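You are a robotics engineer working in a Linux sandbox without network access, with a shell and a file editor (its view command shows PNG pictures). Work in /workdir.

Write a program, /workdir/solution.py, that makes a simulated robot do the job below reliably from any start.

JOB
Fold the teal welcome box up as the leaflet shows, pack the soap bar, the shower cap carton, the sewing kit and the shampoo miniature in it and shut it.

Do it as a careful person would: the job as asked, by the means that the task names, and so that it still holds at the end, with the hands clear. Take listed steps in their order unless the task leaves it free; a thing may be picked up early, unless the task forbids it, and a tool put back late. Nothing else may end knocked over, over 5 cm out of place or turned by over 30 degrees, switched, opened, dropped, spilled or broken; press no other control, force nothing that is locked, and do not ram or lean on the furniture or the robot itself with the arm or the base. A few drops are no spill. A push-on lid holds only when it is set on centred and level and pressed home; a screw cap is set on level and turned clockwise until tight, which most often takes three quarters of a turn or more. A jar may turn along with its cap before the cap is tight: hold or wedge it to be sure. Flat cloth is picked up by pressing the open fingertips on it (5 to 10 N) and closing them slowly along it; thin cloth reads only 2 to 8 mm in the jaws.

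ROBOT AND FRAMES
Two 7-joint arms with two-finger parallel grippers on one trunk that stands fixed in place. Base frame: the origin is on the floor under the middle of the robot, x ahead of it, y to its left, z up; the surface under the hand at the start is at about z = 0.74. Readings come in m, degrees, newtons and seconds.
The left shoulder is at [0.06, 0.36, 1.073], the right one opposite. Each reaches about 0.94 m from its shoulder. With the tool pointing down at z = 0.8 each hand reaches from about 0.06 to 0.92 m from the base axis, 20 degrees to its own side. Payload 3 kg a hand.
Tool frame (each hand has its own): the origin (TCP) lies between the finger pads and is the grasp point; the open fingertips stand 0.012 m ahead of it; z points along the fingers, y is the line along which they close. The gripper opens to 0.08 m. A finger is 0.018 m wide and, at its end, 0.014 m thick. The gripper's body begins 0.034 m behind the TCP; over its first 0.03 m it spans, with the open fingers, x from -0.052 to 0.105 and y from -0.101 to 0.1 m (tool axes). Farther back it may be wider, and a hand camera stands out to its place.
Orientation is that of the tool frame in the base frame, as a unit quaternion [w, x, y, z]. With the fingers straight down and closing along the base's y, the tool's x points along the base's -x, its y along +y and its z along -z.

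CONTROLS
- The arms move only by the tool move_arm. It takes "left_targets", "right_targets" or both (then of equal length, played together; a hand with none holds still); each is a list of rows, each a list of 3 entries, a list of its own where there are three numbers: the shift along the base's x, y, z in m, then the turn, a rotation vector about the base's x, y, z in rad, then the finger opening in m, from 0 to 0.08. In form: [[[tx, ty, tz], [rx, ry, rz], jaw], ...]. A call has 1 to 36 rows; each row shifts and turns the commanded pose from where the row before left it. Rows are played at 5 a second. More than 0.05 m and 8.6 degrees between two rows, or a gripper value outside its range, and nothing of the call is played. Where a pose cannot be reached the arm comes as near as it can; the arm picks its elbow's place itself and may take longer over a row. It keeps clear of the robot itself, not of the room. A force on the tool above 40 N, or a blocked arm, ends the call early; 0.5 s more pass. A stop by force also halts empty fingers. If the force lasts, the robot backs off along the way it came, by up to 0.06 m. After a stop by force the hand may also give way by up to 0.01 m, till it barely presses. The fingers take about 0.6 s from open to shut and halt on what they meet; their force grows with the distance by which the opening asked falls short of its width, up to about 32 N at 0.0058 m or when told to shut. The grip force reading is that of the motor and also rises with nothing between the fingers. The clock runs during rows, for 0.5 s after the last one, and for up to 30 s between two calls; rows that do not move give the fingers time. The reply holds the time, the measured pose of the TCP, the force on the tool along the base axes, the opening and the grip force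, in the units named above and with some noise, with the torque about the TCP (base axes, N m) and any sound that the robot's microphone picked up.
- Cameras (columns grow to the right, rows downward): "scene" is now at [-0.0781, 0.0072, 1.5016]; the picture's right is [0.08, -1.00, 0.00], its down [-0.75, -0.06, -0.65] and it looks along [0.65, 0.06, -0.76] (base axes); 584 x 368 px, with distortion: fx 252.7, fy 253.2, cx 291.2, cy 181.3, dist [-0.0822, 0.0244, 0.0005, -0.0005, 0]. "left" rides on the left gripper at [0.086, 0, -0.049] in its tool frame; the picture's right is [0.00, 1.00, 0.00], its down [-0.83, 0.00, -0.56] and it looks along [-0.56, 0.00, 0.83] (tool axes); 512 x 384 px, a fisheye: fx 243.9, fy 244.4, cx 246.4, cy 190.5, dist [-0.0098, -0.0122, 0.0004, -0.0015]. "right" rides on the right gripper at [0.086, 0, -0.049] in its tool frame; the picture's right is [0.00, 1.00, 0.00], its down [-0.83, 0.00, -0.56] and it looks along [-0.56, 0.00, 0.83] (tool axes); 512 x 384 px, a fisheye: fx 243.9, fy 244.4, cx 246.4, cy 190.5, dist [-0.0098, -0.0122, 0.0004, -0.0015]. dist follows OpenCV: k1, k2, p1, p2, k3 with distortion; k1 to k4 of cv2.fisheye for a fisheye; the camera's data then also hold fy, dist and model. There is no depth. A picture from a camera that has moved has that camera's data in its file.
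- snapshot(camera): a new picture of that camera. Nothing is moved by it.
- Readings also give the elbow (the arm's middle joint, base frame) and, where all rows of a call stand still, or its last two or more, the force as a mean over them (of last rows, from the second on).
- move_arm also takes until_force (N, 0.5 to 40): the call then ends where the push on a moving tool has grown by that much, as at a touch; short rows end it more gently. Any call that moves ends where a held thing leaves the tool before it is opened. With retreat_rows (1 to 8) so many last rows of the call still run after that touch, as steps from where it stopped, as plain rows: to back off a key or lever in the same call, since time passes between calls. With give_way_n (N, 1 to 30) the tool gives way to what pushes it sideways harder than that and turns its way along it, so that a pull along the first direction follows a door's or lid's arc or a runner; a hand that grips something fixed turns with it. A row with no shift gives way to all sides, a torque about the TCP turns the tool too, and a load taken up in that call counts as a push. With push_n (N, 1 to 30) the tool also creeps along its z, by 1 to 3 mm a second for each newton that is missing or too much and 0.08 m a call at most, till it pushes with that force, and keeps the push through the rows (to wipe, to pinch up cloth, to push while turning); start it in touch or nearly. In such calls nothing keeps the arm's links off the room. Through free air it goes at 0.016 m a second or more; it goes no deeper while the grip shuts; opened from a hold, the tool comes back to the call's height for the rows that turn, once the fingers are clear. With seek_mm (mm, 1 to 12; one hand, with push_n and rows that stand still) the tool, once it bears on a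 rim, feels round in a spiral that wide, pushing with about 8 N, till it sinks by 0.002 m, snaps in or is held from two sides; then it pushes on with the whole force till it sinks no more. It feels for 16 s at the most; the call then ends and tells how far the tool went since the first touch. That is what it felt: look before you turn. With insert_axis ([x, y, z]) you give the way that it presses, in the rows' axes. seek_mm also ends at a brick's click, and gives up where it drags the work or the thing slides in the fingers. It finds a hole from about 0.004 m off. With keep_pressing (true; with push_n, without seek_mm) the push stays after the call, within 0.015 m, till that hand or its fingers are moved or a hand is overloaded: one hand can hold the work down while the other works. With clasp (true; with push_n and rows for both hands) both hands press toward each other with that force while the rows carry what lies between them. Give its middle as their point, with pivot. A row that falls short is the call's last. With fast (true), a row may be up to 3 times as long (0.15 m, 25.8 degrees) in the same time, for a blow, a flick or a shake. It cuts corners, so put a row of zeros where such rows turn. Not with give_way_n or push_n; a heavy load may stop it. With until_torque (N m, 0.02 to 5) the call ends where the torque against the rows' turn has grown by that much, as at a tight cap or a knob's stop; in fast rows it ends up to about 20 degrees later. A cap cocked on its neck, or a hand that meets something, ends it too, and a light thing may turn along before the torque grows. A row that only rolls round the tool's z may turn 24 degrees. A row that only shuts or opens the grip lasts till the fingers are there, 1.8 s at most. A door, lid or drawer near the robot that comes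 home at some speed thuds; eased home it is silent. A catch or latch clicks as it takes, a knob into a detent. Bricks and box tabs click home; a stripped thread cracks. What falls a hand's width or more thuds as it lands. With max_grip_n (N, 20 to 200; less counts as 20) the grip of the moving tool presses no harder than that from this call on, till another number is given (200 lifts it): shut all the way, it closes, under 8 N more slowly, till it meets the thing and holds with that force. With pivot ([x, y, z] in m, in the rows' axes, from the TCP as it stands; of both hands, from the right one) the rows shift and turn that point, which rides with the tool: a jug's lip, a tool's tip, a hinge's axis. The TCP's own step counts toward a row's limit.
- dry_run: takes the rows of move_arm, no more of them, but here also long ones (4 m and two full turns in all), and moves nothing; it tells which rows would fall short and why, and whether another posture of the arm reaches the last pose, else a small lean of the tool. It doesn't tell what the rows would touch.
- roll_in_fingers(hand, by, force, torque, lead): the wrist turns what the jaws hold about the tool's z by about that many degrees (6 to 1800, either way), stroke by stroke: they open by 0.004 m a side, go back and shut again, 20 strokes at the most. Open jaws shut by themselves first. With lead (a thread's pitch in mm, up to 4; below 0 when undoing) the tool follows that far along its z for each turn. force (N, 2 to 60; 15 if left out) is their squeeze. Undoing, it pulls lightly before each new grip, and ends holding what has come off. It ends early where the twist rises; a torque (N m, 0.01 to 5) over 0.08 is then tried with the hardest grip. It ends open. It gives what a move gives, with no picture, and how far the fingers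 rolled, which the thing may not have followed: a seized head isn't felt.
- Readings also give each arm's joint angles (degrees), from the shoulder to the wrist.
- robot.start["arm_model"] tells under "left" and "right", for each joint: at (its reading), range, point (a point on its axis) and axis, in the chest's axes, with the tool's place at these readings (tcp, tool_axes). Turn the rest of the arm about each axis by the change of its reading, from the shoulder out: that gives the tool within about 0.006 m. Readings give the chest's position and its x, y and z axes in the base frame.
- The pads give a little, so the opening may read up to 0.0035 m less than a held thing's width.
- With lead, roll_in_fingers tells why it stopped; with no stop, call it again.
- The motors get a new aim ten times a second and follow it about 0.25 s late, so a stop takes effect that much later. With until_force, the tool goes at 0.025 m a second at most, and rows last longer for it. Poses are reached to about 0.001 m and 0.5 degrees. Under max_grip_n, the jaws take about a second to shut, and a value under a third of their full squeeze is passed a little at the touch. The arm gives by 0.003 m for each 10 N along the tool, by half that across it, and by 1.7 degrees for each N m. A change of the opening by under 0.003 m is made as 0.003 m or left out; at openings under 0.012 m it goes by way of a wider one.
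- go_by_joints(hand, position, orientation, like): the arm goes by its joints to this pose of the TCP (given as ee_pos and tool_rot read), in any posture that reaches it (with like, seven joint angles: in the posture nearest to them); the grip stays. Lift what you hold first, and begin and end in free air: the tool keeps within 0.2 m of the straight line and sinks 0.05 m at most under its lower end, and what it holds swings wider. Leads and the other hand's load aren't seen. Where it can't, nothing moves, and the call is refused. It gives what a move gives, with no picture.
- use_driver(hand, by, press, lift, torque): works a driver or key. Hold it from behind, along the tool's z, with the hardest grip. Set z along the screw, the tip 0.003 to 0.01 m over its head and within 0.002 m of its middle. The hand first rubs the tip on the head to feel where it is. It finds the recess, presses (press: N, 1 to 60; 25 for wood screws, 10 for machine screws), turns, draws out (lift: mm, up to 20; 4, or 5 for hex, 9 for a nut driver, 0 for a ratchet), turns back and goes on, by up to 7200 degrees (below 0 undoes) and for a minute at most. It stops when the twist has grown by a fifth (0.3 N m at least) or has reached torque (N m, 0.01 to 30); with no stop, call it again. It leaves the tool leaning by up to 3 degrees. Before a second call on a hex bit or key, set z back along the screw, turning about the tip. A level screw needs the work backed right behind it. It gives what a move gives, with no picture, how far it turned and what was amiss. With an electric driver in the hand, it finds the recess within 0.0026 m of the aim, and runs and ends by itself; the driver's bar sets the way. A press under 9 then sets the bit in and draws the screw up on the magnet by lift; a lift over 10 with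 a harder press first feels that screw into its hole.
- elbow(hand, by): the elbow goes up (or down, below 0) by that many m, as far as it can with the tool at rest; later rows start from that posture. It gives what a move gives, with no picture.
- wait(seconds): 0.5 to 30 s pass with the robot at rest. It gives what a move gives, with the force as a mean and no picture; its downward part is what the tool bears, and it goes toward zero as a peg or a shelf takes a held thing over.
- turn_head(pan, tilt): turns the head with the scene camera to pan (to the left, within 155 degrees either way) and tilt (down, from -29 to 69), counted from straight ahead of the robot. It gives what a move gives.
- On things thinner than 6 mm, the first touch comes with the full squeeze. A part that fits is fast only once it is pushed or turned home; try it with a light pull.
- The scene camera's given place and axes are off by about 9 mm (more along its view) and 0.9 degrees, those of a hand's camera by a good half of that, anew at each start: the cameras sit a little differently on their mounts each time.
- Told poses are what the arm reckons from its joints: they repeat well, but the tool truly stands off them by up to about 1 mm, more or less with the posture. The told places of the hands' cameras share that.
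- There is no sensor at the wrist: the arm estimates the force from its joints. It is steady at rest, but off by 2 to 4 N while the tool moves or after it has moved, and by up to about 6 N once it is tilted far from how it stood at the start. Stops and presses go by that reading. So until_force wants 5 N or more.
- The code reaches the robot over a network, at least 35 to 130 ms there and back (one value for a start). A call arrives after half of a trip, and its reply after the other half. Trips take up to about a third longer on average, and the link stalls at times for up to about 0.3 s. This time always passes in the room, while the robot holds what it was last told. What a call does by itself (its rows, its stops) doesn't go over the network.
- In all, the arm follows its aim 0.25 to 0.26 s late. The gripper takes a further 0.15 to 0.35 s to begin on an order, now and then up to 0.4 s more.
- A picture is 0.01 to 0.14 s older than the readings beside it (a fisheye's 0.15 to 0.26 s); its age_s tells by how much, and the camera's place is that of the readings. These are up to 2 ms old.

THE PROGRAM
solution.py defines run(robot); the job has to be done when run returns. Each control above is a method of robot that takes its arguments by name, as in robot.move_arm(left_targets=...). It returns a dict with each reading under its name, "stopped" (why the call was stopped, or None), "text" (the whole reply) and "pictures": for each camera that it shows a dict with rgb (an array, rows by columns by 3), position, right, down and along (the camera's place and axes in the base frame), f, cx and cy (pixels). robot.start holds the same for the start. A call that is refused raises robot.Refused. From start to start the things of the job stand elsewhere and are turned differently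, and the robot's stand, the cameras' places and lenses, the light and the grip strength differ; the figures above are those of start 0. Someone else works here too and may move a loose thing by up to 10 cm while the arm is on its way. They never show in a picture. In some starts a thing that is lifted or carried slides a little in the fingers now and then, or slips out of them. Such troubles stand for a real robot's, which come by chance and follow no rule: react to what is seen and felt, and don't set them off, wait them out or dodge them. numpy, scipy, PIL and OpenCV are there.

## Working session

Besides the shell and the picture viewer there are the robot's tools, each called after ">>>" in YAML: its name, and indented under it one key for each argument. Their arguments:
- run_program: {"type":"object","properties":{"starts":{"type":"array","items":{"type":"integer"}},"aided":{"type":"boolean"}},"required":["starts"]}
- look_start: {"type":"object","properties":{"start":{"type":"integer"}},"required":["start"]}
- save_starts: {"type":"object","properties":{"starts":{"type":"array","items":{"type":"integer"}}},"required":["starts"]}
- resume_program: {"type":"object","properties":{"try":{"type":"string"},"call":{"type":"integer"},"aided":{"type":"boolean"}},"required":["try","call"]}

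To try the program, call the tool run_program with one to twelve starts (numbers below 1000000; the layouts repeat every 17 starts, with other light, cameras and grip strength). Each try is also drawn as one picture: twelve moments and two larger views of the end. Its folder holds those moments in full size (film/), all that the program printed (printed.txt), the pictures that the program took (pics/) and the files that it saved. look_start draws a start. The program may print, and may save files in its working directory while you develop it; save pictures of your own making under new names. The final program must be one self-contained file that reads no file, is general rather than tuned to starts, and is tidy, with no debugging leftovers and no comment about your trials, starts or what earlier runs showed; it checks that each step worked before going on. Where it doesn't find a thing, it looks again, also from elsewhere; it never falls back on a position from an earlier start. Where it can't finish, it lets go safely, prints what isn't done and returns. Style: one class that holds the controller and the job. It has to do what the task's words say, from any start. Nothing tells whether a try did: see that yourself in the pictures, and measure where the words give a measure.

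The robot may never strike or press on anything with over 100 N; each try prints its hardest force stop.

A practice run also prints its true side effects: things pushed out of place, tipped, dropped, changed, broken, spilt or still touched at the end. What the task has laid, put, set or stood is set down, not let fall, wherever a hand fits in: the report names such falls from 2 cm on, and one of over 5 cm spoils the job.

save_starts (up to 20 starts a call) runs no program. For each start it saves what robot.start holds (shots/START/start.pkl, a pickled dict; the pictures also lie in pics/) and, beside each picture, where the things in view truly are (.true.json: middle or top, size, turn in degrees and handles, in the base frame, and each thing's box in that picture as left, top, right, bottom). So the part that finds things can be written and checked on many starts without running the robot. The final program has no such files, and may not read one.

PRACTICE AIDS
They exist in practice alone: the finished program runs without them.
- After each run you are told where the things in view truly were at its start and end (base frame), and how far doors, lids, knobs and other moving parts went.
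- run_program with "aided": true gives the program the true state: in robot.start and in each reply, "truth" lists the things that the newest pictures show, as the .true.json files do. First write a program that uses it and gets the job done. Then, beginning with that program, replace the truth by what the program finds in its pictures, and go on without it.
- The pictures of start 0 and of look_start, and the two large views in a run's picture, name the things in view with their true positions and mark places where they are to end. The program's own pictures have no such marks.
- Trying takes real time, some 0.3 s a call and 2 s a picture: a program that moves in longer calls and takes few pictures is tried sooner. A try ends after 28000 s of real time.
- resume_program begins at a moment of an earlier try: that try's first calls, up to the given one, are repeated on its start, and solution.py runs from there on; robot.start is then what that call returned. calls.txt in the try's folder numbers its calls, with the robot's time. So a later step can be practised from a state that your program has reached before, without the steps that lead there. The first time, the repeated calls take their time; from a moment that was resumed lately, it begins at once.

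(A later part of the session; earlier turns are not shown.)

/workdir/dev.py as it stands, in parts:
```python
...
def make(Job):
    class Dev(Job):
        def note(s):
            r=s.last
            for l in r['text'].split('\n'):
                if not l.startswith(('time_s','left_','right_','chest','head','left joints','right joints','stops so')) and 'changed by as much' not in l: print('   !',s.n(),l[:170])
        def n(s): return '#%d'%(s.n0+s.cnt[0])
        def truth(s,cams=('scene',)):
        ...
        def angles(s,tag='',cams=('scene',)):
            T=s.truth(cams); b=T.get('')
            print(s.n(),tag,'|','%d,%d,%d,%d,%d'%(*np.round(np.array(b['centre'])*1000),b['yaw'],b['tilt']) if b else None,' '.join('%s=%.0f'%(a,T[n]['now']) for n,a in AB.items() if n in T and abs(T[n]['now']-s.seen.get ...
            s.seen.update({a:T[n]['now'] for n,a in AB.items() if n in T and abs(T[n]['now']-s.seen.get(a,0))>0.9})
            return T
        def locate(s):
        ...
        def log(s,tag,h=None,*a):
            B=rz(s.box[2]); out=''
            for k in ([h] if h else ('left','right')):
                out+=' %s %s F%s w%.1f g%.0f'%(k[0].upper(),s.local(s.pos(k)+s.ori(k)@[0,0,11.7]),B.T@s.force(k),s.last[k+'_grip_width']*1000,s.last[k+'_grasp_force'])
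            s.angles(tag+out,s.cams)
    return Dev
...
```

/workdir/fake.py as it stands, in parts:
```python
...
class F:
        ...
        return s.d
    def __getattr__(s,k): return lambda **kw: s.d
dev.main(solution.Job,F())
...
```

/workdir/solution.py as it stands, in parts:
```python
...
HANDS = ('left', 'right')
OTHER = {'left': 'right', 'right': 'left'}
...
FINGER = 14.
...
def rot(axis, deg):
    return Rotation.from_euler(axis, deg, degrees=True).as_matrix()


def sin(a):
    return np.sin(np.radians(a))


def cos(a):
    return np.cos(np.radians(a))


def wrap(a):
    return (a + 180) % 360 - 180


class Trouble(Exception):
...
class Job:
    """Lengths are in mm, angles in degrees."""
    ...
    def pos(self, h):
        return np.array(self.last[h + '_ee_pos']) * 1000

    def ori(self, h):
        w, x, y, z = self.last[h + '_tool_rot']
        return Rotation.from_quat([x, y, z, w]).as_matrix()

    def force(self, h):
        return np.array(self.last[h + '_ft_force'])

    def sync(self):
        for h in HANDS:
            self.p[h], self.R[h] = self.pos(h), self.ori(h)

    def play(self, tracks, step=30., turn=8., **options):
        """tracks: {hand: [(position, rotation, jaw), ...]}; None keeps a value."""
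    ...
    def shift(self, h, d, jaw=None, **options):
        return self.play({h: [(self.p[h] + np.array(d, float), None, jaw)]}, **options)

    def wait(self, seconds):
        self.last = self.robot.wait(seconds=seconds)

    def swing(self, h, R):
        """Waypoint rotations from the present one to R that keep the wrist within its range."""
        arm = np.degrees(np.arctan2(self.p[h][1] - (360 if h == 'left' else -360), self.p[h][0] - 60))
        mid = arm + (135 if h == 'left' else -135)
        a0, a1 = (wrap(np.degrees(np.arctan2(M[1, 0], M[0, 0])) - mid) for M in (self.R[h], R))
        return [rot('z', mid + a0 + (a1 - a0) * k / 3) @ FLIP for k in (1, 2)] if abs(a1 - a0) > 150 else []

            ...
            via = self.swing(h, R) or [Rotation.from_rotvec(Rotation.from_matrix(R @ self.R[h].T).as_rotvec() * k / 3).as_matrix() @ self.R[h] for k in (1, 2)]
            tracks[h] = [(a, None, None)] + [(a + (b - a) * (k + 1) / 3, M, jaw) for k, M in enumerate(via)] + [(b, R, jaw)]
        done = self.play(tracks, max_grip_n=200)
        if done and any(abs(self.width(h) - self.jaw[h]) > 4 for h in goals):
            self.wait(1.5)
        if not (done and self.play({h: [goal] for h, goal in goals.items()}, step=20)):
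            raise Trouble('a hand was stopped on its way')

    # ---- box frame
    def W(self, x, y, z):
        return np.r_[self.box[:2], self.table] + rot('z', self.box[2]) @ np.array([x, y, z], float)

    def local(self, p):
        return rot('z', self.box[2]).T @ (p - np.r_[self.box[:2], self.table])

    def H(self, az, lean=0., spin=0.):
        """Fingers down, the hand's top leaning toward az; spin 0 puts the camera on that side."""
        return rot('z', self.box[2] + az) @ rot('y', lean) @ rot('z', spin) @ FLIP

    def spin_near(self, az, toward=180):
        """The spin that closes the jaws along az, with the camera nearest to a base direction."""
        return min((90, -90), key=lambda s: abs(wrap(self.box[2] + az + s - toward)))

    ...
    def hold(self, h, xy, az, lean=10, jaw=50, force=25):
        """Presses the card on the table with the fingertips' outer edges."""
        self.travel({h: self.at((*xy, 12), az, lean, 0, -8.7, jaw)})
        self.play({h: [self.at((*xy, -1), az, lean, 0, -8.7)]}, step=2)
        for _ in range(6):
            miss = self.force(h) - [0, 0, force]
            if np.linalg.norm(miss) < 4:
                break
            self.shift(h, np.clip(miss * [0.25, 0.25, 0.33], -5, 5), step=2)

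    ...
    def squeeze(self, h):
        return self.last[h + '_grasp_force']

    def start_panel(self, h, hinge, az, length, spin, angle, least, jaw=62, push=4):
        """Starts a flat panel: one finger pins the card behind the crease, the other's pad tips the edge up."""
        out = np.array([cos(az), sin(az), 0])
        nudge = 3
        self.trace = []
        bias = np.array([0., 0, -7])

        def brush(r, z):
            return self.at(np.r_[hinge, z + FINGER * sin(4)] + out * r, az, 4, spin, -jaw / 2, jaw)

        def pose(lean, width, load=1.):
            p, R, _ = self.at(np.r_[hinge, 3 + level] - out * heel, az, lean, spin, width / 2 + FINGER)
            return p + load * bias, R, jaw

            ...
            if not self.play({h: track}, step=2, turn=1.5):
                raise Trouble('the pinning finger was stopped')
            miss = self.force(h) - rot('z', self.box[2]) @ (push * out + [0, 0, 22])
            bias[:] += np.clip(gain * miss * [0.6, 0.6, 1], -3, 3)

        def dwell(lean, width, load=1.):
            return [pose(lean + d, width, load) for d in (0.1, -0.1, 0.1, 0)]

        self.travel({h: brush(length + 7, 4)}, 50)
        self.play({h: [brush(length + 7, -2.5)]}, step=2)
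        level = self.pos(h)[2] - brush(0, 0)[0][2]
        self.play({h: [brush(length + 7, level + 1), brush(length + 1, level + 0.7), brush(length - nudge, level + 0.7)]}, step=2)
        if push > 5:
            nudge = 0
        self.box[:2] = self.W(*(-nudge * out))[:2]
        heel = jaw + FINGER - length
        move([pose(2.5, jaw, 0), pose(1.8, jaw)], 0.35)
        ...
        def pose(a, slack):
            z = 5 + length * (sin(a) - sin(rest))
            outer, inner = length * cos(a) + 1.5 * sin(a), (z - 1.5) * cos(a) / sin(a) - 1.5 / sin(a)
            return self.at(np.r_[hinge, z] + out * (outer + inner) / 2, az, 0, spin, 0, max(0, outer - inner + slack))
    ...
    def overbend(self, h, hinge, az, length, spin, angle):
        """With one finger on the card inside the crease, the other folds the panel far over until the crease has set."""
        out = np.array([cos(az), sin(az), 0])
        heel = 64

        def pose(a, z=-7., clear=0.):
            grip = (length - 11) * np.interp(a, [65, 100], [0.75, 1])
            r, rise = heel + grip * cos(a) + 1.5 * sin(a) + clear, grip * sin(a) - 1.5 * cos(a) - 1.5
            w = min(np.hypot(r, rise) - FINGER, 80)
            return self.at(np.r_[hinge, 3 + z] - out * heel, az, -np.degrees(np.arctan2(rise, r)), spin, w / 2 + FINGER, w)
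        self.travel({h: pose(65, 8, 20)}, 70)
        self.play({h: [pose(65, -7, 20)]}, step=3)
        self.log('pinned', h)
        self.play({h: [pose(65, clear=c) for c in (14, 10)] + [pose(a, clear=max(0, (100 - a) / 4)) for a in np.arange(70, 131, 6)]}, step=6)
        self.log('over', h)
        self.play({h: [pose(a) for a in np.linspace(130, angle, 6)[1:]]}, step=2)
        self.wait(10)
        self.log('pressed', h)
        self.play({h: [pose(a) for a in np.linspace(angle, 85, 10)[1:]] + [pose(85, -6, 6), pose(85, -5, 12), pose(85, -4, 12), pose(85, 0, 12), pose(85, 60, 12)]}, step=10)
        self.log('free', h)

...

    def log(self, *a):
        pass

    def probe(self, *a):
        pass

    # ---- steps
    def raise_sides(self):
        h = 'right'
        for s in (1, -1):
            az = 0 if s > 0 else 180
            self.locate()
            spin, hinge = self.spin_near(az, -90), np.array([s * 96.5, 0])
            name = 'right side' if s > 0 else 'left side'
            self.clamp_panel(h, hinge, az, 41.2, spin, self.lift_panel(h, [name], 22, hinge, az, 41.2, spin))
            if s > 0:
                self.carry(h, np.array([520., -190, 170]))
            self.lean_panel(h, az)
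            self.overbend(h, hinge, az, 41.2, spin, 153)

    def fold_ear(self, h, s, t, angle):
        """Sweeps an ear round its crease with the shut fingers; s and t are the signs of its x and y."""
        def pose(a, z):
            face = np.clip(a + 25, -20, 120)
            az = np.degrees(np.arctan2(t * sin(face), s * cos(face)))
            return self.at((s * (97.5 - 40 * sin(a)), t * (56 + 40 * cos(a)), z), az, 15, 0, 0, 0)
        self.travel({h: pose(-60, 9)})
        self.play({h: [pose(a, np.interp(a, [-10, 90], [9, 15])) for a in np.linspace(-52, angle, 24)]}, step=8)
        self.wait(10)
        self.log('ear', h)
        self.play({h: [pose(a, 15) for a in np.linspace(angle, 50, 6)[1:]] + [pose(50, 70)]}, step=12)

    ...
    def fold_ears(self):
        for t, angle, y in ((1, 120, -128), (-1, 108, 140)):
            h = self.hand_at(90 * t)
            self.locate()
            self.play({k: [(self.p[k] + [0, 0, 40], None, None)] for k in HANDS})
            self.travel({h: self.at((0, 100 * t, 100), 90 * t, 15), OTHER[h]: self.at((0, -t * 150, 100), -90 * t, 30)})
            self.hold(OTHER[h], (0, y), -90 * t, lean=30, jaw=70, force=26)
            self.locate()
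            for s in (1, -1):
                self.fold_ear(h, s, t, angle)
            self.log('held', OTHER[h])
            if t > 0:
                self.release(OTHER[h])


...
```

```bash
cd /workdir
python - <<'E'
s=open('solution.py').read()
a=s.index("    def swing("); b=s.index("    # ---- box frame")
s=s[:a]+'''    def arm(self, h, q):
        """Tool positions, rotations and Jacobians (m, rad) for a stack of postures."""
        model, start = self.robot.start['arm_model'][h], self.robot.start
        R, t = np.tile(np.eye(3), (len(q), 1, 1)), np.tile(start['chest position'], (len(q), 1))
        axes, points = [], []
        for i in range(7):
            axes.append(R @ unit(model['axis'][i]))
            points.append(R @ model['point'][i] + t)
            turn = Rotation.from_rotvec(axes[i] * np.radians(q[:, i:i + 1] - model['at'][i])).as_matrix()
            R, t = turn @ R, np.einsum('nij,nj->ni', turn, t - points[i]) + points[i]
        p = R @ model['tcp'] + t
        J = np.stack([np.c_[np.cross(a, p - o), 0.3 * a] for a, o in zip(axes, points)], 2)
        return p, R @ np.transpose(model['tool_axes']), J

    def solve(self, h, q, p, R, rounds, free=np.ones(7)):
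        for _ in range(rounds):
            at, M, J = self.arm(h, q)
            J = J * free
            miss = np.c_[p / 1000 - at, 0.3 * Rotation.from_matrix(R @ M.transpose(0, 2, 1)).as_rotvec()]
            step = np.einsum('nij,ni->nj', J, np.linalg.solve(J @ J.transpose(0, 2, 1) + 2e-4 * np.eye(6), miss[..., None])[..., 0])
            q = q + np.degrees(step) / np.maximum(1, 3 * np.abs(step).max(1, keepdims=True))
        return q, np.linalg.norm(miss, axis=1) * 1000

    def posture(self, h, poses):
        """The joint angles at the first pose from which the arm follows all poses with the most room, and that room."""
        side = 1 if h == 'left' else -1
        low, high = np.transpose(self.robot.start['arm_model'][h]['range'])
        p, R = poses[0][:2]
        bearing = np.degrees(np.arctan2(p[1] - side * SHOULDER[1], p[0] - SHOULDER[0]))
        out = np.arange(-20., 61, 10)
        roll = wrap(side * (np.degrees(np.arctan2(R[1, 0], R[0, 0])) - bearing) - 135) - 45
        q = np.array([[-side * bearing - o, 35, o, 120, o, 40, roll] for o in out])
        q, _ = self.solve(h, q, p, R, 14, np.arange(7) > 0)
        q[:, 6] = wrap(q[:, 6] + 45) - 45
        first, room = q, np.full(len(q), 30.)
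        for goal, M in (pose[:2] for pose in poses):
            w = Rotation.from_matrix(M @ R.T).as_rotvec()
            n = int(max(np.linalg.norm(goal - p) / 60, np.linalg.norm(w) / 0.3)) + 1
            for k in np.arange(1, n + 1) / n:
                q, miss = self.solve(h, q, p + (goal - p) * k, Rotation.from_rotvec(w * k).as_matrix() @ R, 4)
                room = np.min([room, (q - low).min(1), (high - q).min(1), q[:, 5] + 5, q[:, 3] - 25, 30 - 10 * miss], 0)
            p, R = goal, M
        best = np.argmax(room - 0.1 * abs(out - 10))
        return first[best], room[best]

    def travel(self, h, *poses, height=120):
        """Up, across and down to the first pose, in a posture that suits all of them."""
        p, R, jaw = poses[0]
        above = np.r_[p[:2], max(p[2], self.table + height)]
        joints, room = self.posture(h, [(above, R), *poses])
        self.shift(h, [0, 0, max(0, self.table + height - self.p[h][2])], max_grip_n=200)
        x, y, z, w = Rotation.from_matrix(R).as_quat()
        try:
            self.last = self.robot.go_by_joints(hand=h, position=(above / 1000).tolist(), orientation=[w, x, y, z], like=joints.tolist())
        except self.robot.Refused as why:
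            raise Trouble(why)
        self.note()
        self.p[h], self.R[h] = above, R
        self.posed(h, joints, room)
        if self.last['stopped']:
            self.sync()
            raise Trouble('a hand was stopped on its way')
        if jaw is not None and abs(jaw - self.jaw[h]) > 1:
            self.play({h: [(None, None, jaw)]})
        if not self.play({h: [poses[0]]}, step=20):
            raise Trouble('a hand was stopped on its way down')

'''+s[b:]
s=s.replace("FLIP =","SHOULDER = np.array([60., 360])\nFLIP =").replace("def wrap(","def unit(v):\n    return np.array(v) / np.linalg.norm(v)\n\n\ndef wrap(")
s=s.replace("self.travel({h: self.at((*xy, 12), az, lean, 0, -8.7, jaw)})","self.travel(h, self.at((*xy, 12), az, lean, 0, -8.7, jaw))")
s=s.replace("self.travel({h: brush(length + 7, 4)}, 50)","self.travel(h, brush(length + 7, 4), brush(length, 4)[:1] + (self.H(az, -20, spin),), height=80)")
s=s.replace("self.travel({h: pose(65, 8, 20)}, 70)","self.travel(h, pose(65, 8, 20), pose(120), height=90)")
s=s.replace("""        self.travel({h: pose(-60, 9)})
        self.play({h: [pose(a, np.interp(a, [-10, 90], [9, 15])) for a in np.linspace(-52, angle, 24)]}, step=8)
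""","""        sweep = [pose(a, np.interp(a, [-10, 70, angle], [9, 16, 7])) for a in np.linspace(-65, angle, 26)]
        self.travel(h, *sweep[::5])
        self.play({h: sweep}, step=8)
""").replace("[pose(a, 15) for a in np.linspace(angle, 50, 6)[1:]]","[pose(a, 7) for a in np.linspace(angle, 50, 6)[1:]]")
s=s.replace("""            self.play({k: [(self.p[k] + [0, 0, 40], None, None)] for k in HANDS})
            self.travel({h: self.at((0, 100 * t, 100), 90 * t, 15), OTHER[h]: self.at((0, -t * 150, 100), -90 * t, 30)})
""","""            self.travel(h, self.at((0, 130 * t, 120), 90 * t, 15))
""")
s=s.replace("41.2, spin, 153)","41.2, spin, 157)")
s=s.replace("    def probe(","    def posed(self, *a):\n        pass\n\n    def probe(")
open('solution.py','w').write(s)
s=open('dev.py').read()
s=s.replace("        def n(s):","        def posed(s,h,q,room):\n            got=np.array(s.last[h+'_joint angles'])\n            if room<15 or abs(got-q).max()>6 or s.verbose: print('   posture',h,q.round(),'room %.0f'%room,got.round())\n        def n(s):")
s=s.replace("j.n0=0","j.n0=0; j.verbose=False")
s=s.replace("            s.angles(tag+out,s.cams)","            if s.verbose: out+=' q'+str(np.int32(s.last[k+'_joint angles']))\n            s.angles(tag+out,s.cams)")
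open('dev.py','w').write(s)
s=open('fake.py').read()
s=s.replace("    def __getattr__","    def go_by_joints(s,hand,position,orientation,like):\n        s.d=dict(s.d); s.d[hand+'_ee_pos']=position; s.d[hand+'_tool_rot']=orientation; s.d[hand+'_joint angles']=like; return s.d\n    def __getattr__")
open('fake.py','w').write(s)
E
cat > exp.py <<'E'
j.verbose=True
for h in HANDS:
    print(j.posture(h,[(j.pos(h),j.ori(h))]),j.last[h+'_joint angles'])
j.raise_sides()
j.fold_ears()
E
time python fake.py; grep -v '^#' log.txt | cut -c1-80
```

```text
#104 held R [  0.  132.5   3.4] F[ 0.  0. 25.] w70.0 g10 q[  -5    5    4  148   57   35 -132] | 510,-190,741,170,0  ?
end #104 0.0
(array([ -7.5, -24.3,   9.3, 142.6,   4.4,  61.5,  -1.1]), np.float64(29.9999999
(array([ 10. ,   2.1,  10.1, 120.8,  -0.4,  57.1,  20.3]), np.float64(29.9999999
   ! #3 
   ! #4 
   ! #6 
   ! #7 
   ! #9 
   ! #11 
   ! #12 
   ! #14 
   ! #15 
   posture right [ 16.  11.   8. 146.   9.  33. -63.] room 28 [ 16.  11.   8. 14
   ! #16 
   ! #17 
   ! #18 
   ! #20 
   ! #22 
   ! #25 
   ! #29 
   ! #30 
   ! #32 
   ! #33 
   ! #35 
   ! #36 
   ! #38 
   ! #39 
   posture right [-44.  43.  58. 126. -72.  40. -14.] room 29 [-44.  43.  58. 12
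   ! #40 
   ! #41 
   ! #42 
   ! #44 
   ! #46 
   ! #49 
   ! #52 
   ! #53 
   posture right [  -5.    2.    9.  151.   33.   26. -106.] room 23 [  -5.    2
   ! #54 
   ! #55 
   ! #56 
   posture left [  42.   29.   -3.  114.   55.   34. -107.] room 30 [  42.   29.
   ! #57 
   ! #58 
   ! #59 
   ! #61 
   ! #62 
   posture right [  2. -11.  17. 171. -44.  12.  92.] room -26 [  2. -11.  17. 1
   ! #63 
   ! #64 
   ! #65 
   ! #68 
   ! #69 
   ! #70 
   posture right [ -52.   69.   76.  104.  -63.   85. -146.] room 23 [ -52.   69
   ! #71 
   ! #72 
   ! #75 
   ! #77 
   ! #78 
   ! #80 
   ! #81 
   posture left [ 32.  27.   9. 115.  17.  32. -75.] room 30 [ 32.  27.   9. 115
   ! #82 
   ! #83 
   ! #84 
   posture right [  -5.    5.    4.  149.   58.   35. -132.] room 25 [  -5.    5
   ! #85 
   ! #86 
   ! #87 
   ! #89 
   ! #90 
   posture left [ 44.  20.  11. 127. -36.  31.  95.] room 14 [ 44.  20.  11. 127
   ! #91 
   ! #92 
   ! #93 
   ! #96 
   ! #97 
   ! #98 
   posture left [  40.   66.   -1.   44.    3.   83. -171.] room -271 [  40.   6
   ! #99 
   ! #100 
   ! #103 
end #104 0.0
real	0m0.895s
user	0m0.841s
sys	0m0.093s
```

```bash
cd /workdir; sed -i "s/if not l.startswith(('time_s'/if l and not l.startswith(('time_s'/" dev.py; cat > place.py <<'E'
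import pickle,numpy as np,itertools,sys
from solution import *
class R: start=pickle.load(open('shots/9/start.pkl','rb'))
j=Job(R)
def ops():
    O={}
    def ear(s,t,ang):
        def pose(a,z=10):
            face=np.clip(a+25,-10,120); az=np.degrees(np.arctan2(t*sin(face),s*cos(face)))
            return j.at((s*(97.5-40*sin(a)),t*(56+40*cos(a)),z),az,np.interp(a,[0,90],[8,15]),0,0,0)
        return [pose(a) for a in np.linspace(-60,ang,5)]
    for s in(1,-1):
        O['be%d'%s]=('right',ear(s,1,120)); O['fe%d'%s]=('left',ear(s,-1,115))
        az=0 if s>0 else 180
        for nm,y,x in(('side',0,96),('wing',155,92)):
            O[nm+str(s)]=('right',[[j.at((s*(x+15),y,5),az,4,sp),j.at((s*x,y,15),az,-20,sp),j.at((s*(x-20),y,25),az,-32,sp),j.at((s*x,y,25),az,18,sp)] for sp in(90,-90)])
    O['flap']=('right',[[j.at((0,220,5),90,4,sp),j.at((0,210,15),90,-20,sp),j.at((0,190,15),90,-32,sp)] for sp in(90,-90)])
    O['hL']=('left',[j.at((0,-128,3),-90,30)]); O['hR']=('right',[j.at((0,88,3),90,30)]); O['hR2']=('right',[j.at((0,140,3),90,30)])
    O['kink']=('left',[[j.at((0,-115,3),-90,4,sp),j.at((0,-115,15),-90,-20,sp)] for sp in(90,-90)])
    O['roll']=('left',[[j.at((0,-170,8),-90,6,sp),j.at((0,-100,80),-90,15,sp),j.at((0,-40,55),-90,22,sp),j.at((0,-40,45),-90,-12,sp),j.at((0,-57,10),-90,0,sp)] for sp in(90,-90)])
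    return O
def room(h,P):
    if isinstance(P[0],list): return max(room(h,p) for p in P)
    return j.posture(h,[(np.r_[P[0][0][:2],860],P[0][1])]+P)[1]
for y in(-170,-230):
  for yaw in(170,185,200,215):
    for x in(510,540,570):
        j.box=np.array([x,y,yaw],float); r={k:room(*v) for k,v in ops().items()}
        print(x,y,yaw,' '.join('%s:%d'%(k,v) for k,v in sorted(r.items(),key=lambda kv:kv[1])[:5]))
E
python place.py; python lay.py | cut -c1-200
```

```text
510 -170 170 be1:-23 wing1:-22 side1:-6 wing-1:-4 flap:15
540 -170 170 fe-1:-130 wing1:-19 be1:4 wing-1:5 side1:7
570 -170 170 fe-1:-308 wing1:-15 be1:9 side1:18 be-1:23
510 -170 185 wing1:-21 side1:-14 wing-1:-12 be1:-8 fe1:19
540 -170 185 wing1:-17 side1:-11 be1:-1 side-1:19 fe1:21
570 -170 185 wing1:-13 side1:-8 fe-1:4 wing-1:8 be1:8
510 -170 200 side1:-18 wing1:-12 be1:-6 fe1:16 hL:19
540 -170 200 side1:-15 wing1:-9 be1:-3 wing-1:-1 side-1:15
570 -170 200 side1:-11 wing1:-6 be1:8 fe1:20 hL:23
510 -170 215 side1:-16 wing1:-3 be1:-2 fe1:12 wing-1:16
540 -170 215 side1:-12 be1:0 wing1:4 fe1:15 side-1:16
570 -170 215 side1:-9 be1:9 wing1:10 wing-1:17 fe1:18
510 -230 170 fe-1:-232 wing1:-25 wing-1:-18 side1:-12 be1:5
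540 -230 170 fe-1:-430 wing1:-21 be1:-21 wing-1:-10 side1:-9
570 -230 170 fe-1:-623 wing1:-17 side1:-7 be1:5 be-1:24
510 -230 185 wing-1:-24 wing1:-20 side1:-19 be1:-7 side-1:18
540 -230 185 fe-1:-93 wing1:-16 side1:-16 be1:-6 be-1:21
570 -230 185 fe-1:-279 wing1:-12 side1:-12 be1:0 side-1:3
510 -230 200 side1:-21 wing1:-10 be1:-7 side-1:-2 hL:17
540 -230 200 side1:-17 wing1:-7 be1:-3 wing-1:-1 hL:19
570 -230 200 side1:-13 wing1:-4 be1:0 side-1:1 fe-1:19
510 -230 215 side-1:-21 side1:-16 be1:3 wing1:6 wing-1:12
540 -230 215 side1:-12 be1:5 wing1:8 fe1:15 be-1:26
570 -230 215 side1:-8 side-1:1 be1:8 wing1:11 wing-1:15
0 [('amenity tray', [0.554, 0.287], 38.0)] []
1 [] []
2 [('amenity tray', [0.654, 0.276], -132.0)] []
3 [('amenity tray', [0.504, 0.232], 28.0), ('box leaflet', [0.847, -0.099], -100.0)] []
4 [('box leaflet', [0.91, -0.265], -88.0), ('amenity tray', [0.604, 0.158], 159.0)] []
5 [('amenity tray', [0.589, 0.106], -53.0)] []
6 [] []
7 [('amenity tray', [0.566, 0.094], -58.0)] []
8 [] []
9 [] []
10 [] []
11 [] []
12 [('amenity tray', [0.603, 0.165], -98.0)] []
13 [] []
14 [('amenity tray', [0.616, 0.096], -30.0)] []
15 [('amenity tray', [0.465, 0.24], -32.0)] []
16 [('amenity tray', [0.545, 0.107], 97.0), ('box leaflet', [0.842, -0.21], -101.0)] []
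```

View /tmp/lay.png

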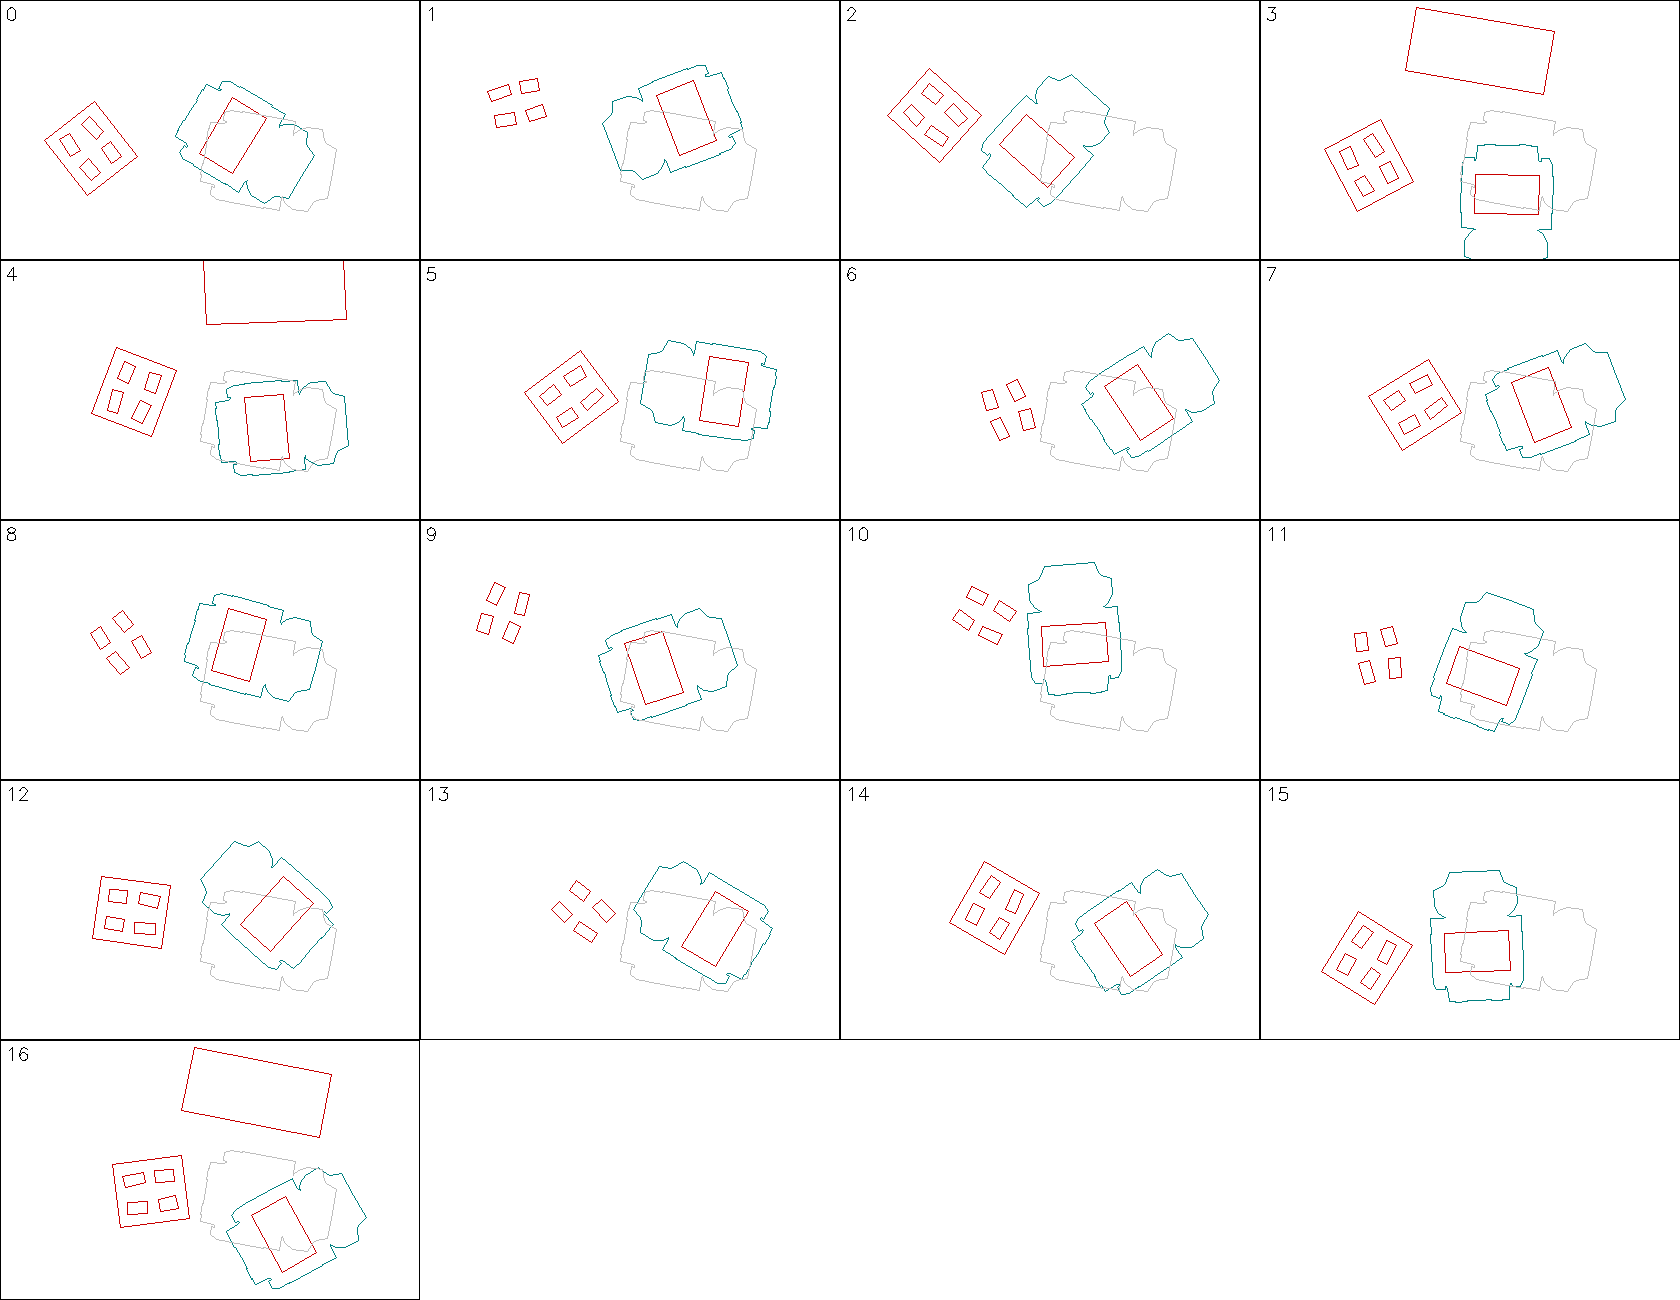

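```bash
cd /workdir; python - <<'E'
import re
src=open('place.py').read().split('for y in')[0]
exec(src)
np.set_printoptions(linewidth=200)
for B in ([510,-190,200],[510,-230,200],[545,-190,200]):
  j.box=np.array(B,float); O=ops()
  for k in('be1','side1'):
    h,P=O[k]
    if isinstance(P[0],list): P=P[0]
    q,r=j.posture(h,[(np.r_[P[0][0][:2],860],P[0][1])]+P); q=q[None]; print(B,k,int(r),end=' ')
    for p in P:
        q,_=j.solve(h,q,p[0],p[1],12); print(np.int32(q[0]),end='')
    print()
import json,glob
for i in range(17):
    for f in sorted(glob.glob(f'shots/{i}/pics/*.true.json')):
        for t in json.load(open(f))['things']:
            if 'leaf' in t['name']: print(i,t)
E
```

```text
[510, -190, 200] be1 -7 [  5  19   4 164   6 -12  -7][ -5  20   7 159  -8  -7 -20][-33  26  28 151 -33   4 -49][-50  38  47 142 -42  24 -86][ -49   41   51  140  -45   32 -100]
[510, -190, 200] side1 -20 [ 20  20  -1 160  -6  -4 -83][ 12  21   7 142  -4  36 -85][ 12  27   7 129  -3  55 -86][ 30  21 -11 164  -9 -24 -79]
[510, -230, 200] be1 -7 [ -6  19  11 164  13 -12 -19][-14  20  12 160   0  -6 -33][-37  25  28 152 -24   4 -62][-51  35  44 143 -35  23 -96][ -51   37   48  142  -39   30 -108]
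[510, -230, 200] side1 -21 [ 13  19   0 162  -1  -5 -94][ 17  20  -2 144  -1  34 -93][ 18  25  -1 131  -1  54 -92][  7  21   6 166   0 -25 -97]
[545, -190, 200] be1 -2 [  7  20   0 158  -4  -7   1][ -7  22   7 153 -18  -3 -12][-36  30  31 144 -36   9 -47][-49  42  48 136 -42  29 -86][ -49   45   52  134  -45   36 -100]
[545, -190, 200] side1 -15 [ 16  21   0 154 -10   0 -82][  8  24   9 136  -7  39 -85][  9  31   9 122  -6  59 -85][ 26  23 -10 158 -13 -20 -78]
3 {'name': 'box leaflet', 'centre': [0.847, -0.099, 0.873], 'size': [0.42, 0.193, 0.265], 'yaw': -100.0, 'tilt': 0, 'foot_top_z': [0.74, 1.005], 'box': [-3, 221, 179, 365]}
3 {'name': 'box leaflet', 'centre': [0.847, -0.099, 0.873], 'size': [0.42, 0.193, 0.265], 'yaw': -100.0, 'tilt': 0, 'foot_top_z': [0.74, 1.005], 'box': [170, 183, 422, 367]}
3 {'name': 'box leaflet', 'centre': [0.847, -0.099, 0.873], 'size': [0.42, 0.193, 0.265], 'yaw': -100.0, 'tilt': 0, 'foot_top_z': [0.74, 1.005], 'box': [280, 30, 398, 126]}
4 {'name': 'box leaflet', 'centre': [0.91, -0.265, 0.873], 'size': [0.42, 0.193, 0.265], 'yaw': -88.0, 'tilt': 0, 'foot_top_z': [0.74, 1.005], 'box': [-20, 188, 152, 357]}
4 {'name': 'box leaflet', 'centre': [0.91, -0.265, 0.873], 'size': [0.42, 0.193, 0.265], 'yaw': -88.0, 'tilt': 0, 'foot_top_z': [0.74, 1.005], 'box': [105, 207, 378, 347]}
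4 {'name': 'box leaflet', 'centre': [0.91, -0.265, 0.873], 'size': [0.42, 0.193, 0.265], 'yaw': -88.0, 'tilt': 0, 'foot_top_z': [0.74, 1.005], 'box': [295, 38, 414, 126]}
16 {'name': 'box leaflet', 'centre': [0.842, -0.21, 0.873], 'size': [0.42, 0.193, 0.265], 'yaw': -101.0, 'tilt': 0, 'foot_top_z': [0.74, 1.005], 'box': [-20, 203, 191, 395]}
16 {'name': 'box leaflet', 'centre': [0.842, -0.21, 0.873], 'size': [0.42, 0.193, 0.265], 'yaw': -101.0, 'tilt': 0, 'foot_top_z': [0.74, 1.005], 'box': [104, 203, 389, 337]}
16 {'name': 'box leaflet', 'centre': [0.842, -0.21, 0.873], 'size': [0.42, 0.193, 0.265], 'yaw': -101.0, 'tilt': 0, 'foot_top_z': [0.74, 1.005], 'box': [232, 49, 339, 128]}
```

```bash
cd /workdir; python - <<'E'
s=open('solution.py').read()
s=s.replace("q[:, 5] + 5, q[:, 3] - 25,","20 + 0.4 * q[:, 5], 130 - abs(q[:, 4]), q[:, 3] - 25,")
a=s.index("    def start_panel("); b=s.index("    def log(")
s=s[:a]+'''    def fold_panel(self, h, hinge, az, length, start, angle, heel=64, push=4):
        """One finger pins the card behind the crease while the other's pad takes the panel from start to angle."""
        out = np.array([cos(az), sin(az), 0])
        flat = start < 11
        heel = min(heel, (76 if flat else 89) - length * cos(start))
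        overlap = 1.7 if flat else min(length * sin(start) - 2, 11)
        jaw = heel + length - FINGER if flat else 80
        level, bias = 0, np.array([0., 0, -7])
        self.trace = []

        def brush(r, z):
            return self.at(np.r_[hinge, z + FINGER * sin(4)] + out * r, az, 4, spin, -jaw / 2, jaw)

        def pose(lean, width, load=1.):
            p, R, _ = self.at(np.r_[hinge, 3 + level] - out * heel, az, lean, spin, width / 2 + FINGER)
            return p + load * bias, R, jaw

        def edge(a, slack=0.):
            """The lean and the opening that hold the panel at a."""
            r, z = crease + length * cos(a) + 1.5 * sin(a), length * sin(a) + (1.5 if flat else -1.5) * (flat - cos(a)) - 1.5 * (not flat)
            lean = np.degrees(np.arctan2(z, r) - np.arcsin(overlap / np.hypot(r, z)))
            way = min(a, 90 + lean)
            r, z = r - overlap * cos(a if a > way else way), z - overlap * sin(a if a > way else way)
            return -np.degrees(np.arctan2(z, r)), min(np.hypot(r, z) - FINGER + slack, 80)

        def free(a, slack=0., load=1.):
            lean, width = edge(a, slack)
            return pose(lean, width, load)[:2] + (width,)

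        def move(track, gain=0.2, aim=22):
            if not self.play({h: track}, step=2, turn=1.5):
                raise Trouble('the pinning finger was stopped')
            miss = self.force(h) - rot('z', self.box[2]) @ (push * out + [0, 0, aim])
            bias[:] += np.clip(gain * miss * [0.6, 0.6, 1], -3, 3)

        def dwell(lean, width, load=1.):
            return [pose(lean + d, width, load) for d in (0.1, -0.1, 0.1, 0)]

        crease = heel
        spin = self.best_spin(h, lambda spin: [self.at((*hinge, 10), az, lean, spin) for lean in (4, edge(min(angle, 110))[0])])
        if flat:
            self.travel(h, brush(length + 7, 4), pose(*edge(angle)), height=80)
            self.play({h: [brush(length + 7, -2.5)]}, step=2)
            level = self.pos(h)[2] - brush(0, 0)[0][2]
            self.play({h: [brush(length + 7, level + 1), brush(length + 1, level + 0.7), brush(length - 3, level + 0.7)]}, step=2)
            if push < 5:
                self.box[:2] = self.W(*(-3 * out))[:2]
            lean = 1.8
            move([pose(2.5, jaw, 0), pose(lean, jaw)], 0.35)
        else:
            lean = edge(start)[0]
            self.travel(h, pose(lean, jaw, -1), pose(*edge(min(angle, 110))), height=80)
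            move([pose(lean, jaw)], 0.35)
        least = 5
        if start < 40:
            for _ in range(6):
                move([pose(lean, self.width(h) - 1)], 0.35)
                jaw -= 3.01
                move(dwell(lean, self.width(h) - 1))
                if self.squeeze(h) > (least + 1 if flat else 2):
                    break
            crease += self.width(h) - edge(start)[1] - (0 if flat else 1)
            self.log('found %.1f' % (crease - heel), h)
            top = min(angle, 40)
            angles = start + (top - start) * np.linspace(0, 1, round((top - start) / 4.4) + 1) ** 0.8
            for a0, a in zip(angles, angles[1:]):
                track = []
                if self.squeeze(h) - 2.5 * (edge(a0)[1] - edge(a)[1]) < (least if flat else 1):
                    jaw -= 3.01
                    track = dwell(*edge(a0))[:3]
                move(track + [pose(*edge(a))])
                self.trace.append('%.0f' % self.squeeze(h))
                self.probe(h, a)
                if flat and self.squeeze(h) < 1.5:
                    raise Trouble('the edge slipped off the pad')
            self.log('lifted ' + ' '.join(self.trace), h)
        if flat:
            self.wait(6)
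            lean, jaw = edge(angle)[0], self.width(h)
            track = []
            for load in (0.8, 0.5):
                jaw = min(jaw + 3.01, 80)
                track += dwell(lean, jaw, load)
            self.play({h: track + [pose(lean, jaw, -0.5)]}, step=3)
        else:
            for part in np.array_split(np.arange(max(start, 40) + 3, angle + 0.1, 3), 4):
                move([free(a) for a in part], aim=16)
                self.log('over %d' % part[-1], h)
            self.wait(10)
            rest = 0.55 * angle
            self.play({h: [free(a) for a in np.linspace(angle, rest, 12)[1:]] + [free(rest, 4, 0.9), free(rest, 8, 0.7), free(rest, 8, 0.5), free(rest, 8, 0)]}, step=5)
        self.shift(h, [0, 0, 50])

    def best_spin(self, h, poses):
        return max((90, -90), key=lambda spin: self.posture(h, poses(spin))[1] + 2 * (spin == self.spin_near(0)))

    def set_panel(self, h, names, goal, *panel, **how):
        """Works a panel until it stands at the goal by itself; a crease keeps about 0.6 of the angle it was held at."""
        for _ in range(7):
            self.locate()
            start = sum(self.angle[n] for n in names)
            if start >= goal - 5:
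                return start
            angle = 36 if start < 11 else min(goal / 0.585, 120 if start < 25 and panel[2] > 40 else 165)
            try:
                self.fold_panel(h, *panel, start, angle, **how)
            except Trouble as trouble:
                print(trouble, self.trace)
                self.shift(h, [0, 0, 60])
        raise Trouble('the %s could not be folded' % names[0])

    def carry(self, h, xy, az, goal):
        """Takes the box by an upright wall at xy and slides it to the goal."""
        start, turn = self.box, wrap(goal[2] - self.box[2])

        def poses(spin):
            track = []
            for t, z in [(0, 0)] + [(t, 3) for t in np.linspace(0, 1, 10)] + [(1, 0)]:
                self.box = np.r_[start[:2] + t * (goal[:2] - start[:2]), start[2] + t * turn]
                track.append(self.at((*xy, 22 + z), az, 0, spin))
            return track
        track = poses(self.best_spin(h, poses))
        self.travel(h, track[0][:2] + (30,), *track)
        self.play({h: [(None, None, 0)]}, max_grip_n=20)
        self.log('clamped', h)
        self.play({h: track}, step=15, turn=5)
        self.play({h: [(None, None, 30)]})
        self.shift(h, [0, 0, 50])
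        self.log('carried', h)

'''+s[b:]
a=s.index("    def raise_sides("); b=s.index("    def fold_ear(")
s=s[:a]+'''    def raise_sides(self):
        for name, s in (('right side', 1), ('left side', -1)):
            self.set_panel('right', [name], 91, np.array([s * 96.5, 0]), 90 - 90 * s, 41.2)
        self.carry('right', (-96.5, 0), 180, np.array([540., -190, 200]))

'''+s[b:]
s=s.replace("face = np.clip(a + 25, -20, 120)","face = np.clip(a + 25, -10, 120)").replace("az, 15, 0, 0, 0)","az, np.interp(a, [0, 90], [8, 15]), 0, 0, 0)")
s=s.replace("""            r, z = crease + length * cos(a) + 1.5 * sin(a), length * sin(a) + (1.5 if flat else -1.5) * (flat - cos(a)) - 1.5 * (not flat)
""","""            r, z = crease + length * cos(a) + 1.5 * sin(a), length * sin(a) - (0 if flat else 1.5 + 1.5 * cos(a))
""").replace("""            way = min(a, 90 + lean)
            r, z = r - overlap * cos(a if a > way else way), z - overlap * sin(a if a > way else way)
""","""            way = max(a, 90 + lean)
            r, z = r - overlap * cos(way), z - overlap * sin(way)
""")
open('solution.py','w').write(s)
E
cat > exp.py <<'E'
j.raise_sides()
j.fold_ears()
E
python fake.py
```

```text
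Trouble('the right side could not be folded') [('<module>', 1), ('raise_sides', 353), ('set_panel', 320)] ['10', '10']
end #160 0.0
```

>>> run_program:
  starts: [9]
  aided: true

```text
start 9: the program ran to its end; ended at 421 s after 249 calls; force stops 3, the hardest at 40 N; side effects: welcome box lid is still touched; picture: runs/056_start9/film.png
truly, at the start (base frame, m): teal welcome box middle [0.556, -0.142, 0.741], turned -161.0 degrees; soap bar middle [0.689, 0.364, 0.752], turned -16.0 degrees; teal welcome box inside top [0.556, -0.143, 0.743], turned -161.0 degrees; shower cap carton middle [0.778, 0.333, 0.752], turned -25.0 degrees; sewing kit middle [0.662, 0.285, 0.752], turned -23.0 degrees; shampoo miniature middle [0.748, 0.254, 0.752], turned -14.0 degrees; teal welcome box back wall middle [0.582, -0.217, 0.741], turned to -0.0 degrees (shut 90.0, open 0.0); teal welcome box left side middle [0.666, -0.103, 0.741], turned to 0.0 degrees (shut 90.0, open 0.0); teal welcome box front wall middle [0.53, -0.066, 0.741], turned to -0.0 degrees (shut 90.0, open 0.0); teal welcome box left back ear middle [0.692, -0.178, 0.741], turned to 0.0 degrees (shut 90.0, open 0.0); teal welcome box lid middle [0.606, -0.287, 0.741], turned to -0.0 degrees (shut 90.0, open 0.0); teal welcome box right side middle [0.445, -0.18, 0.741], turned to 0.0 degrees (shut 90.0, open 0.0); teal welcome box right back ear middle [0.471, -0.255, 0.741], turned to 0.0 degrees (shut 90.0, open 0.0); teal welcome box wall top middle [0.522, -0.044, 0.741], turned to 0.0 degrees (shut 90.0, open 0.0); teal welcome box left lid wing middle [0.708, -0.255, 0.741], turned to 0.0 degrees (shut 90.0, open 0.0); teal welcome box left front ear middle [0.64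, -0.026, 0.741], turned to -0.0 degrees (shut 90.0, open 0.0)
truly, at the end (base frame, m): teal welcome box middle [0.54, -0.19, 0.742], turned -160.0 degrees; soap bar middle [0.689, 0.364, 0.752], turned -16.0 degrees; teal welcome box inside top [0.54, -0.191, 0.743], turned -160.0 degrees; shower cap carton middle [0.778, 0.333, 0.752], turned -25.0 degrees; sewing kit middle [0.662, 0.285, 0.752], turned -23.0 degrees; shampoo miniature middle [0.748, 0.254, 0.752], turned -14.0 degrees; teal welcome box lid middle [0.592, -0.335, 0.741], turned to 0.0 degrees (shut 90.0, open 0.0); teal welcome box back wall middle [0.567, -0.265, 0.741], turned to -0.0 degrees (shut 90.0, open 0.0); teal welcome box left front ear middle [0.587, -0.105, 0.763], turned to 71.8 degrees (shut 90.0, open 0.0); teal welcome box lid flap middle [0.616, -0.4, 0.741], turned to 0.0 degrees (shut 90.0, open 0.0); teal welcome box front wall middle [0.512, -0.115, 0.742], turned to 0.0 degrees (shut 90.0, open 0.0); teal welcome box wall top middle [0.504, -0.092, 0.742], turned to -0.2 degrees (shut 90.0, open 0.0); teal welcome box left side middle [0.631, -0.156, 0.762], turned to 87.1 degrees (shut 90.0, open 0.0); teal welcome box right lid wing middle [0.493, -0.373, 0.742], turned to 0.1 degrees (shut 90.0, open 0.0); teal welcome box right back ear middle [0.489, -0.27, 0.763], turned to 83.1 degrees (shut 90.0, open 0.0); teal welcome box left back ear middle [0.629, -0.219, 0.763], turned to 83.0 degrees (shut 90.0, open 0.0)
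truly, parts that move: teal welcome box back wall turns from 90 (shut) to 0 (open) degrees: -0 at the start, -0 to 0.1 on the way, -0 at the end; teal welcome box left side turns from 90 (shut) to 0 (open) degrees: 0 at the start, 0 to 153.3 on the way, 87.1 at the end; teal welcome box front wall turns from 90 (shut) to 0 (open) degrees: -0 at the start, -0 to 0.1 on the way, 0 at the end; teal welcome box left back ear turns from 90 (shut) to 0 (open) degrees: 0 at the start, -55.2 to 140.8 on the way, 83 at the end; teal welcome box lid turns from 90 (shut) to 0 (open) degrees: -0 at the start, -0 to -0 on the way, 0 at the end; teal welcome box right side turns from 90 (shut) to 0 (open) degrees: 0 at the start, 0 to 152.1 on the way, 86.6 at the end; teal welcome box right back ear turns from 90 (shut) to 0 (open) degrees: 0 at the start, -50.9 to 140.4 on the way, 83.1 at the end; teal welcome box wall top turns from 90 (shut) to 0 (open) degrees: 0 at the start, -0.2 to 0 on the way, -0.2 at the end
```

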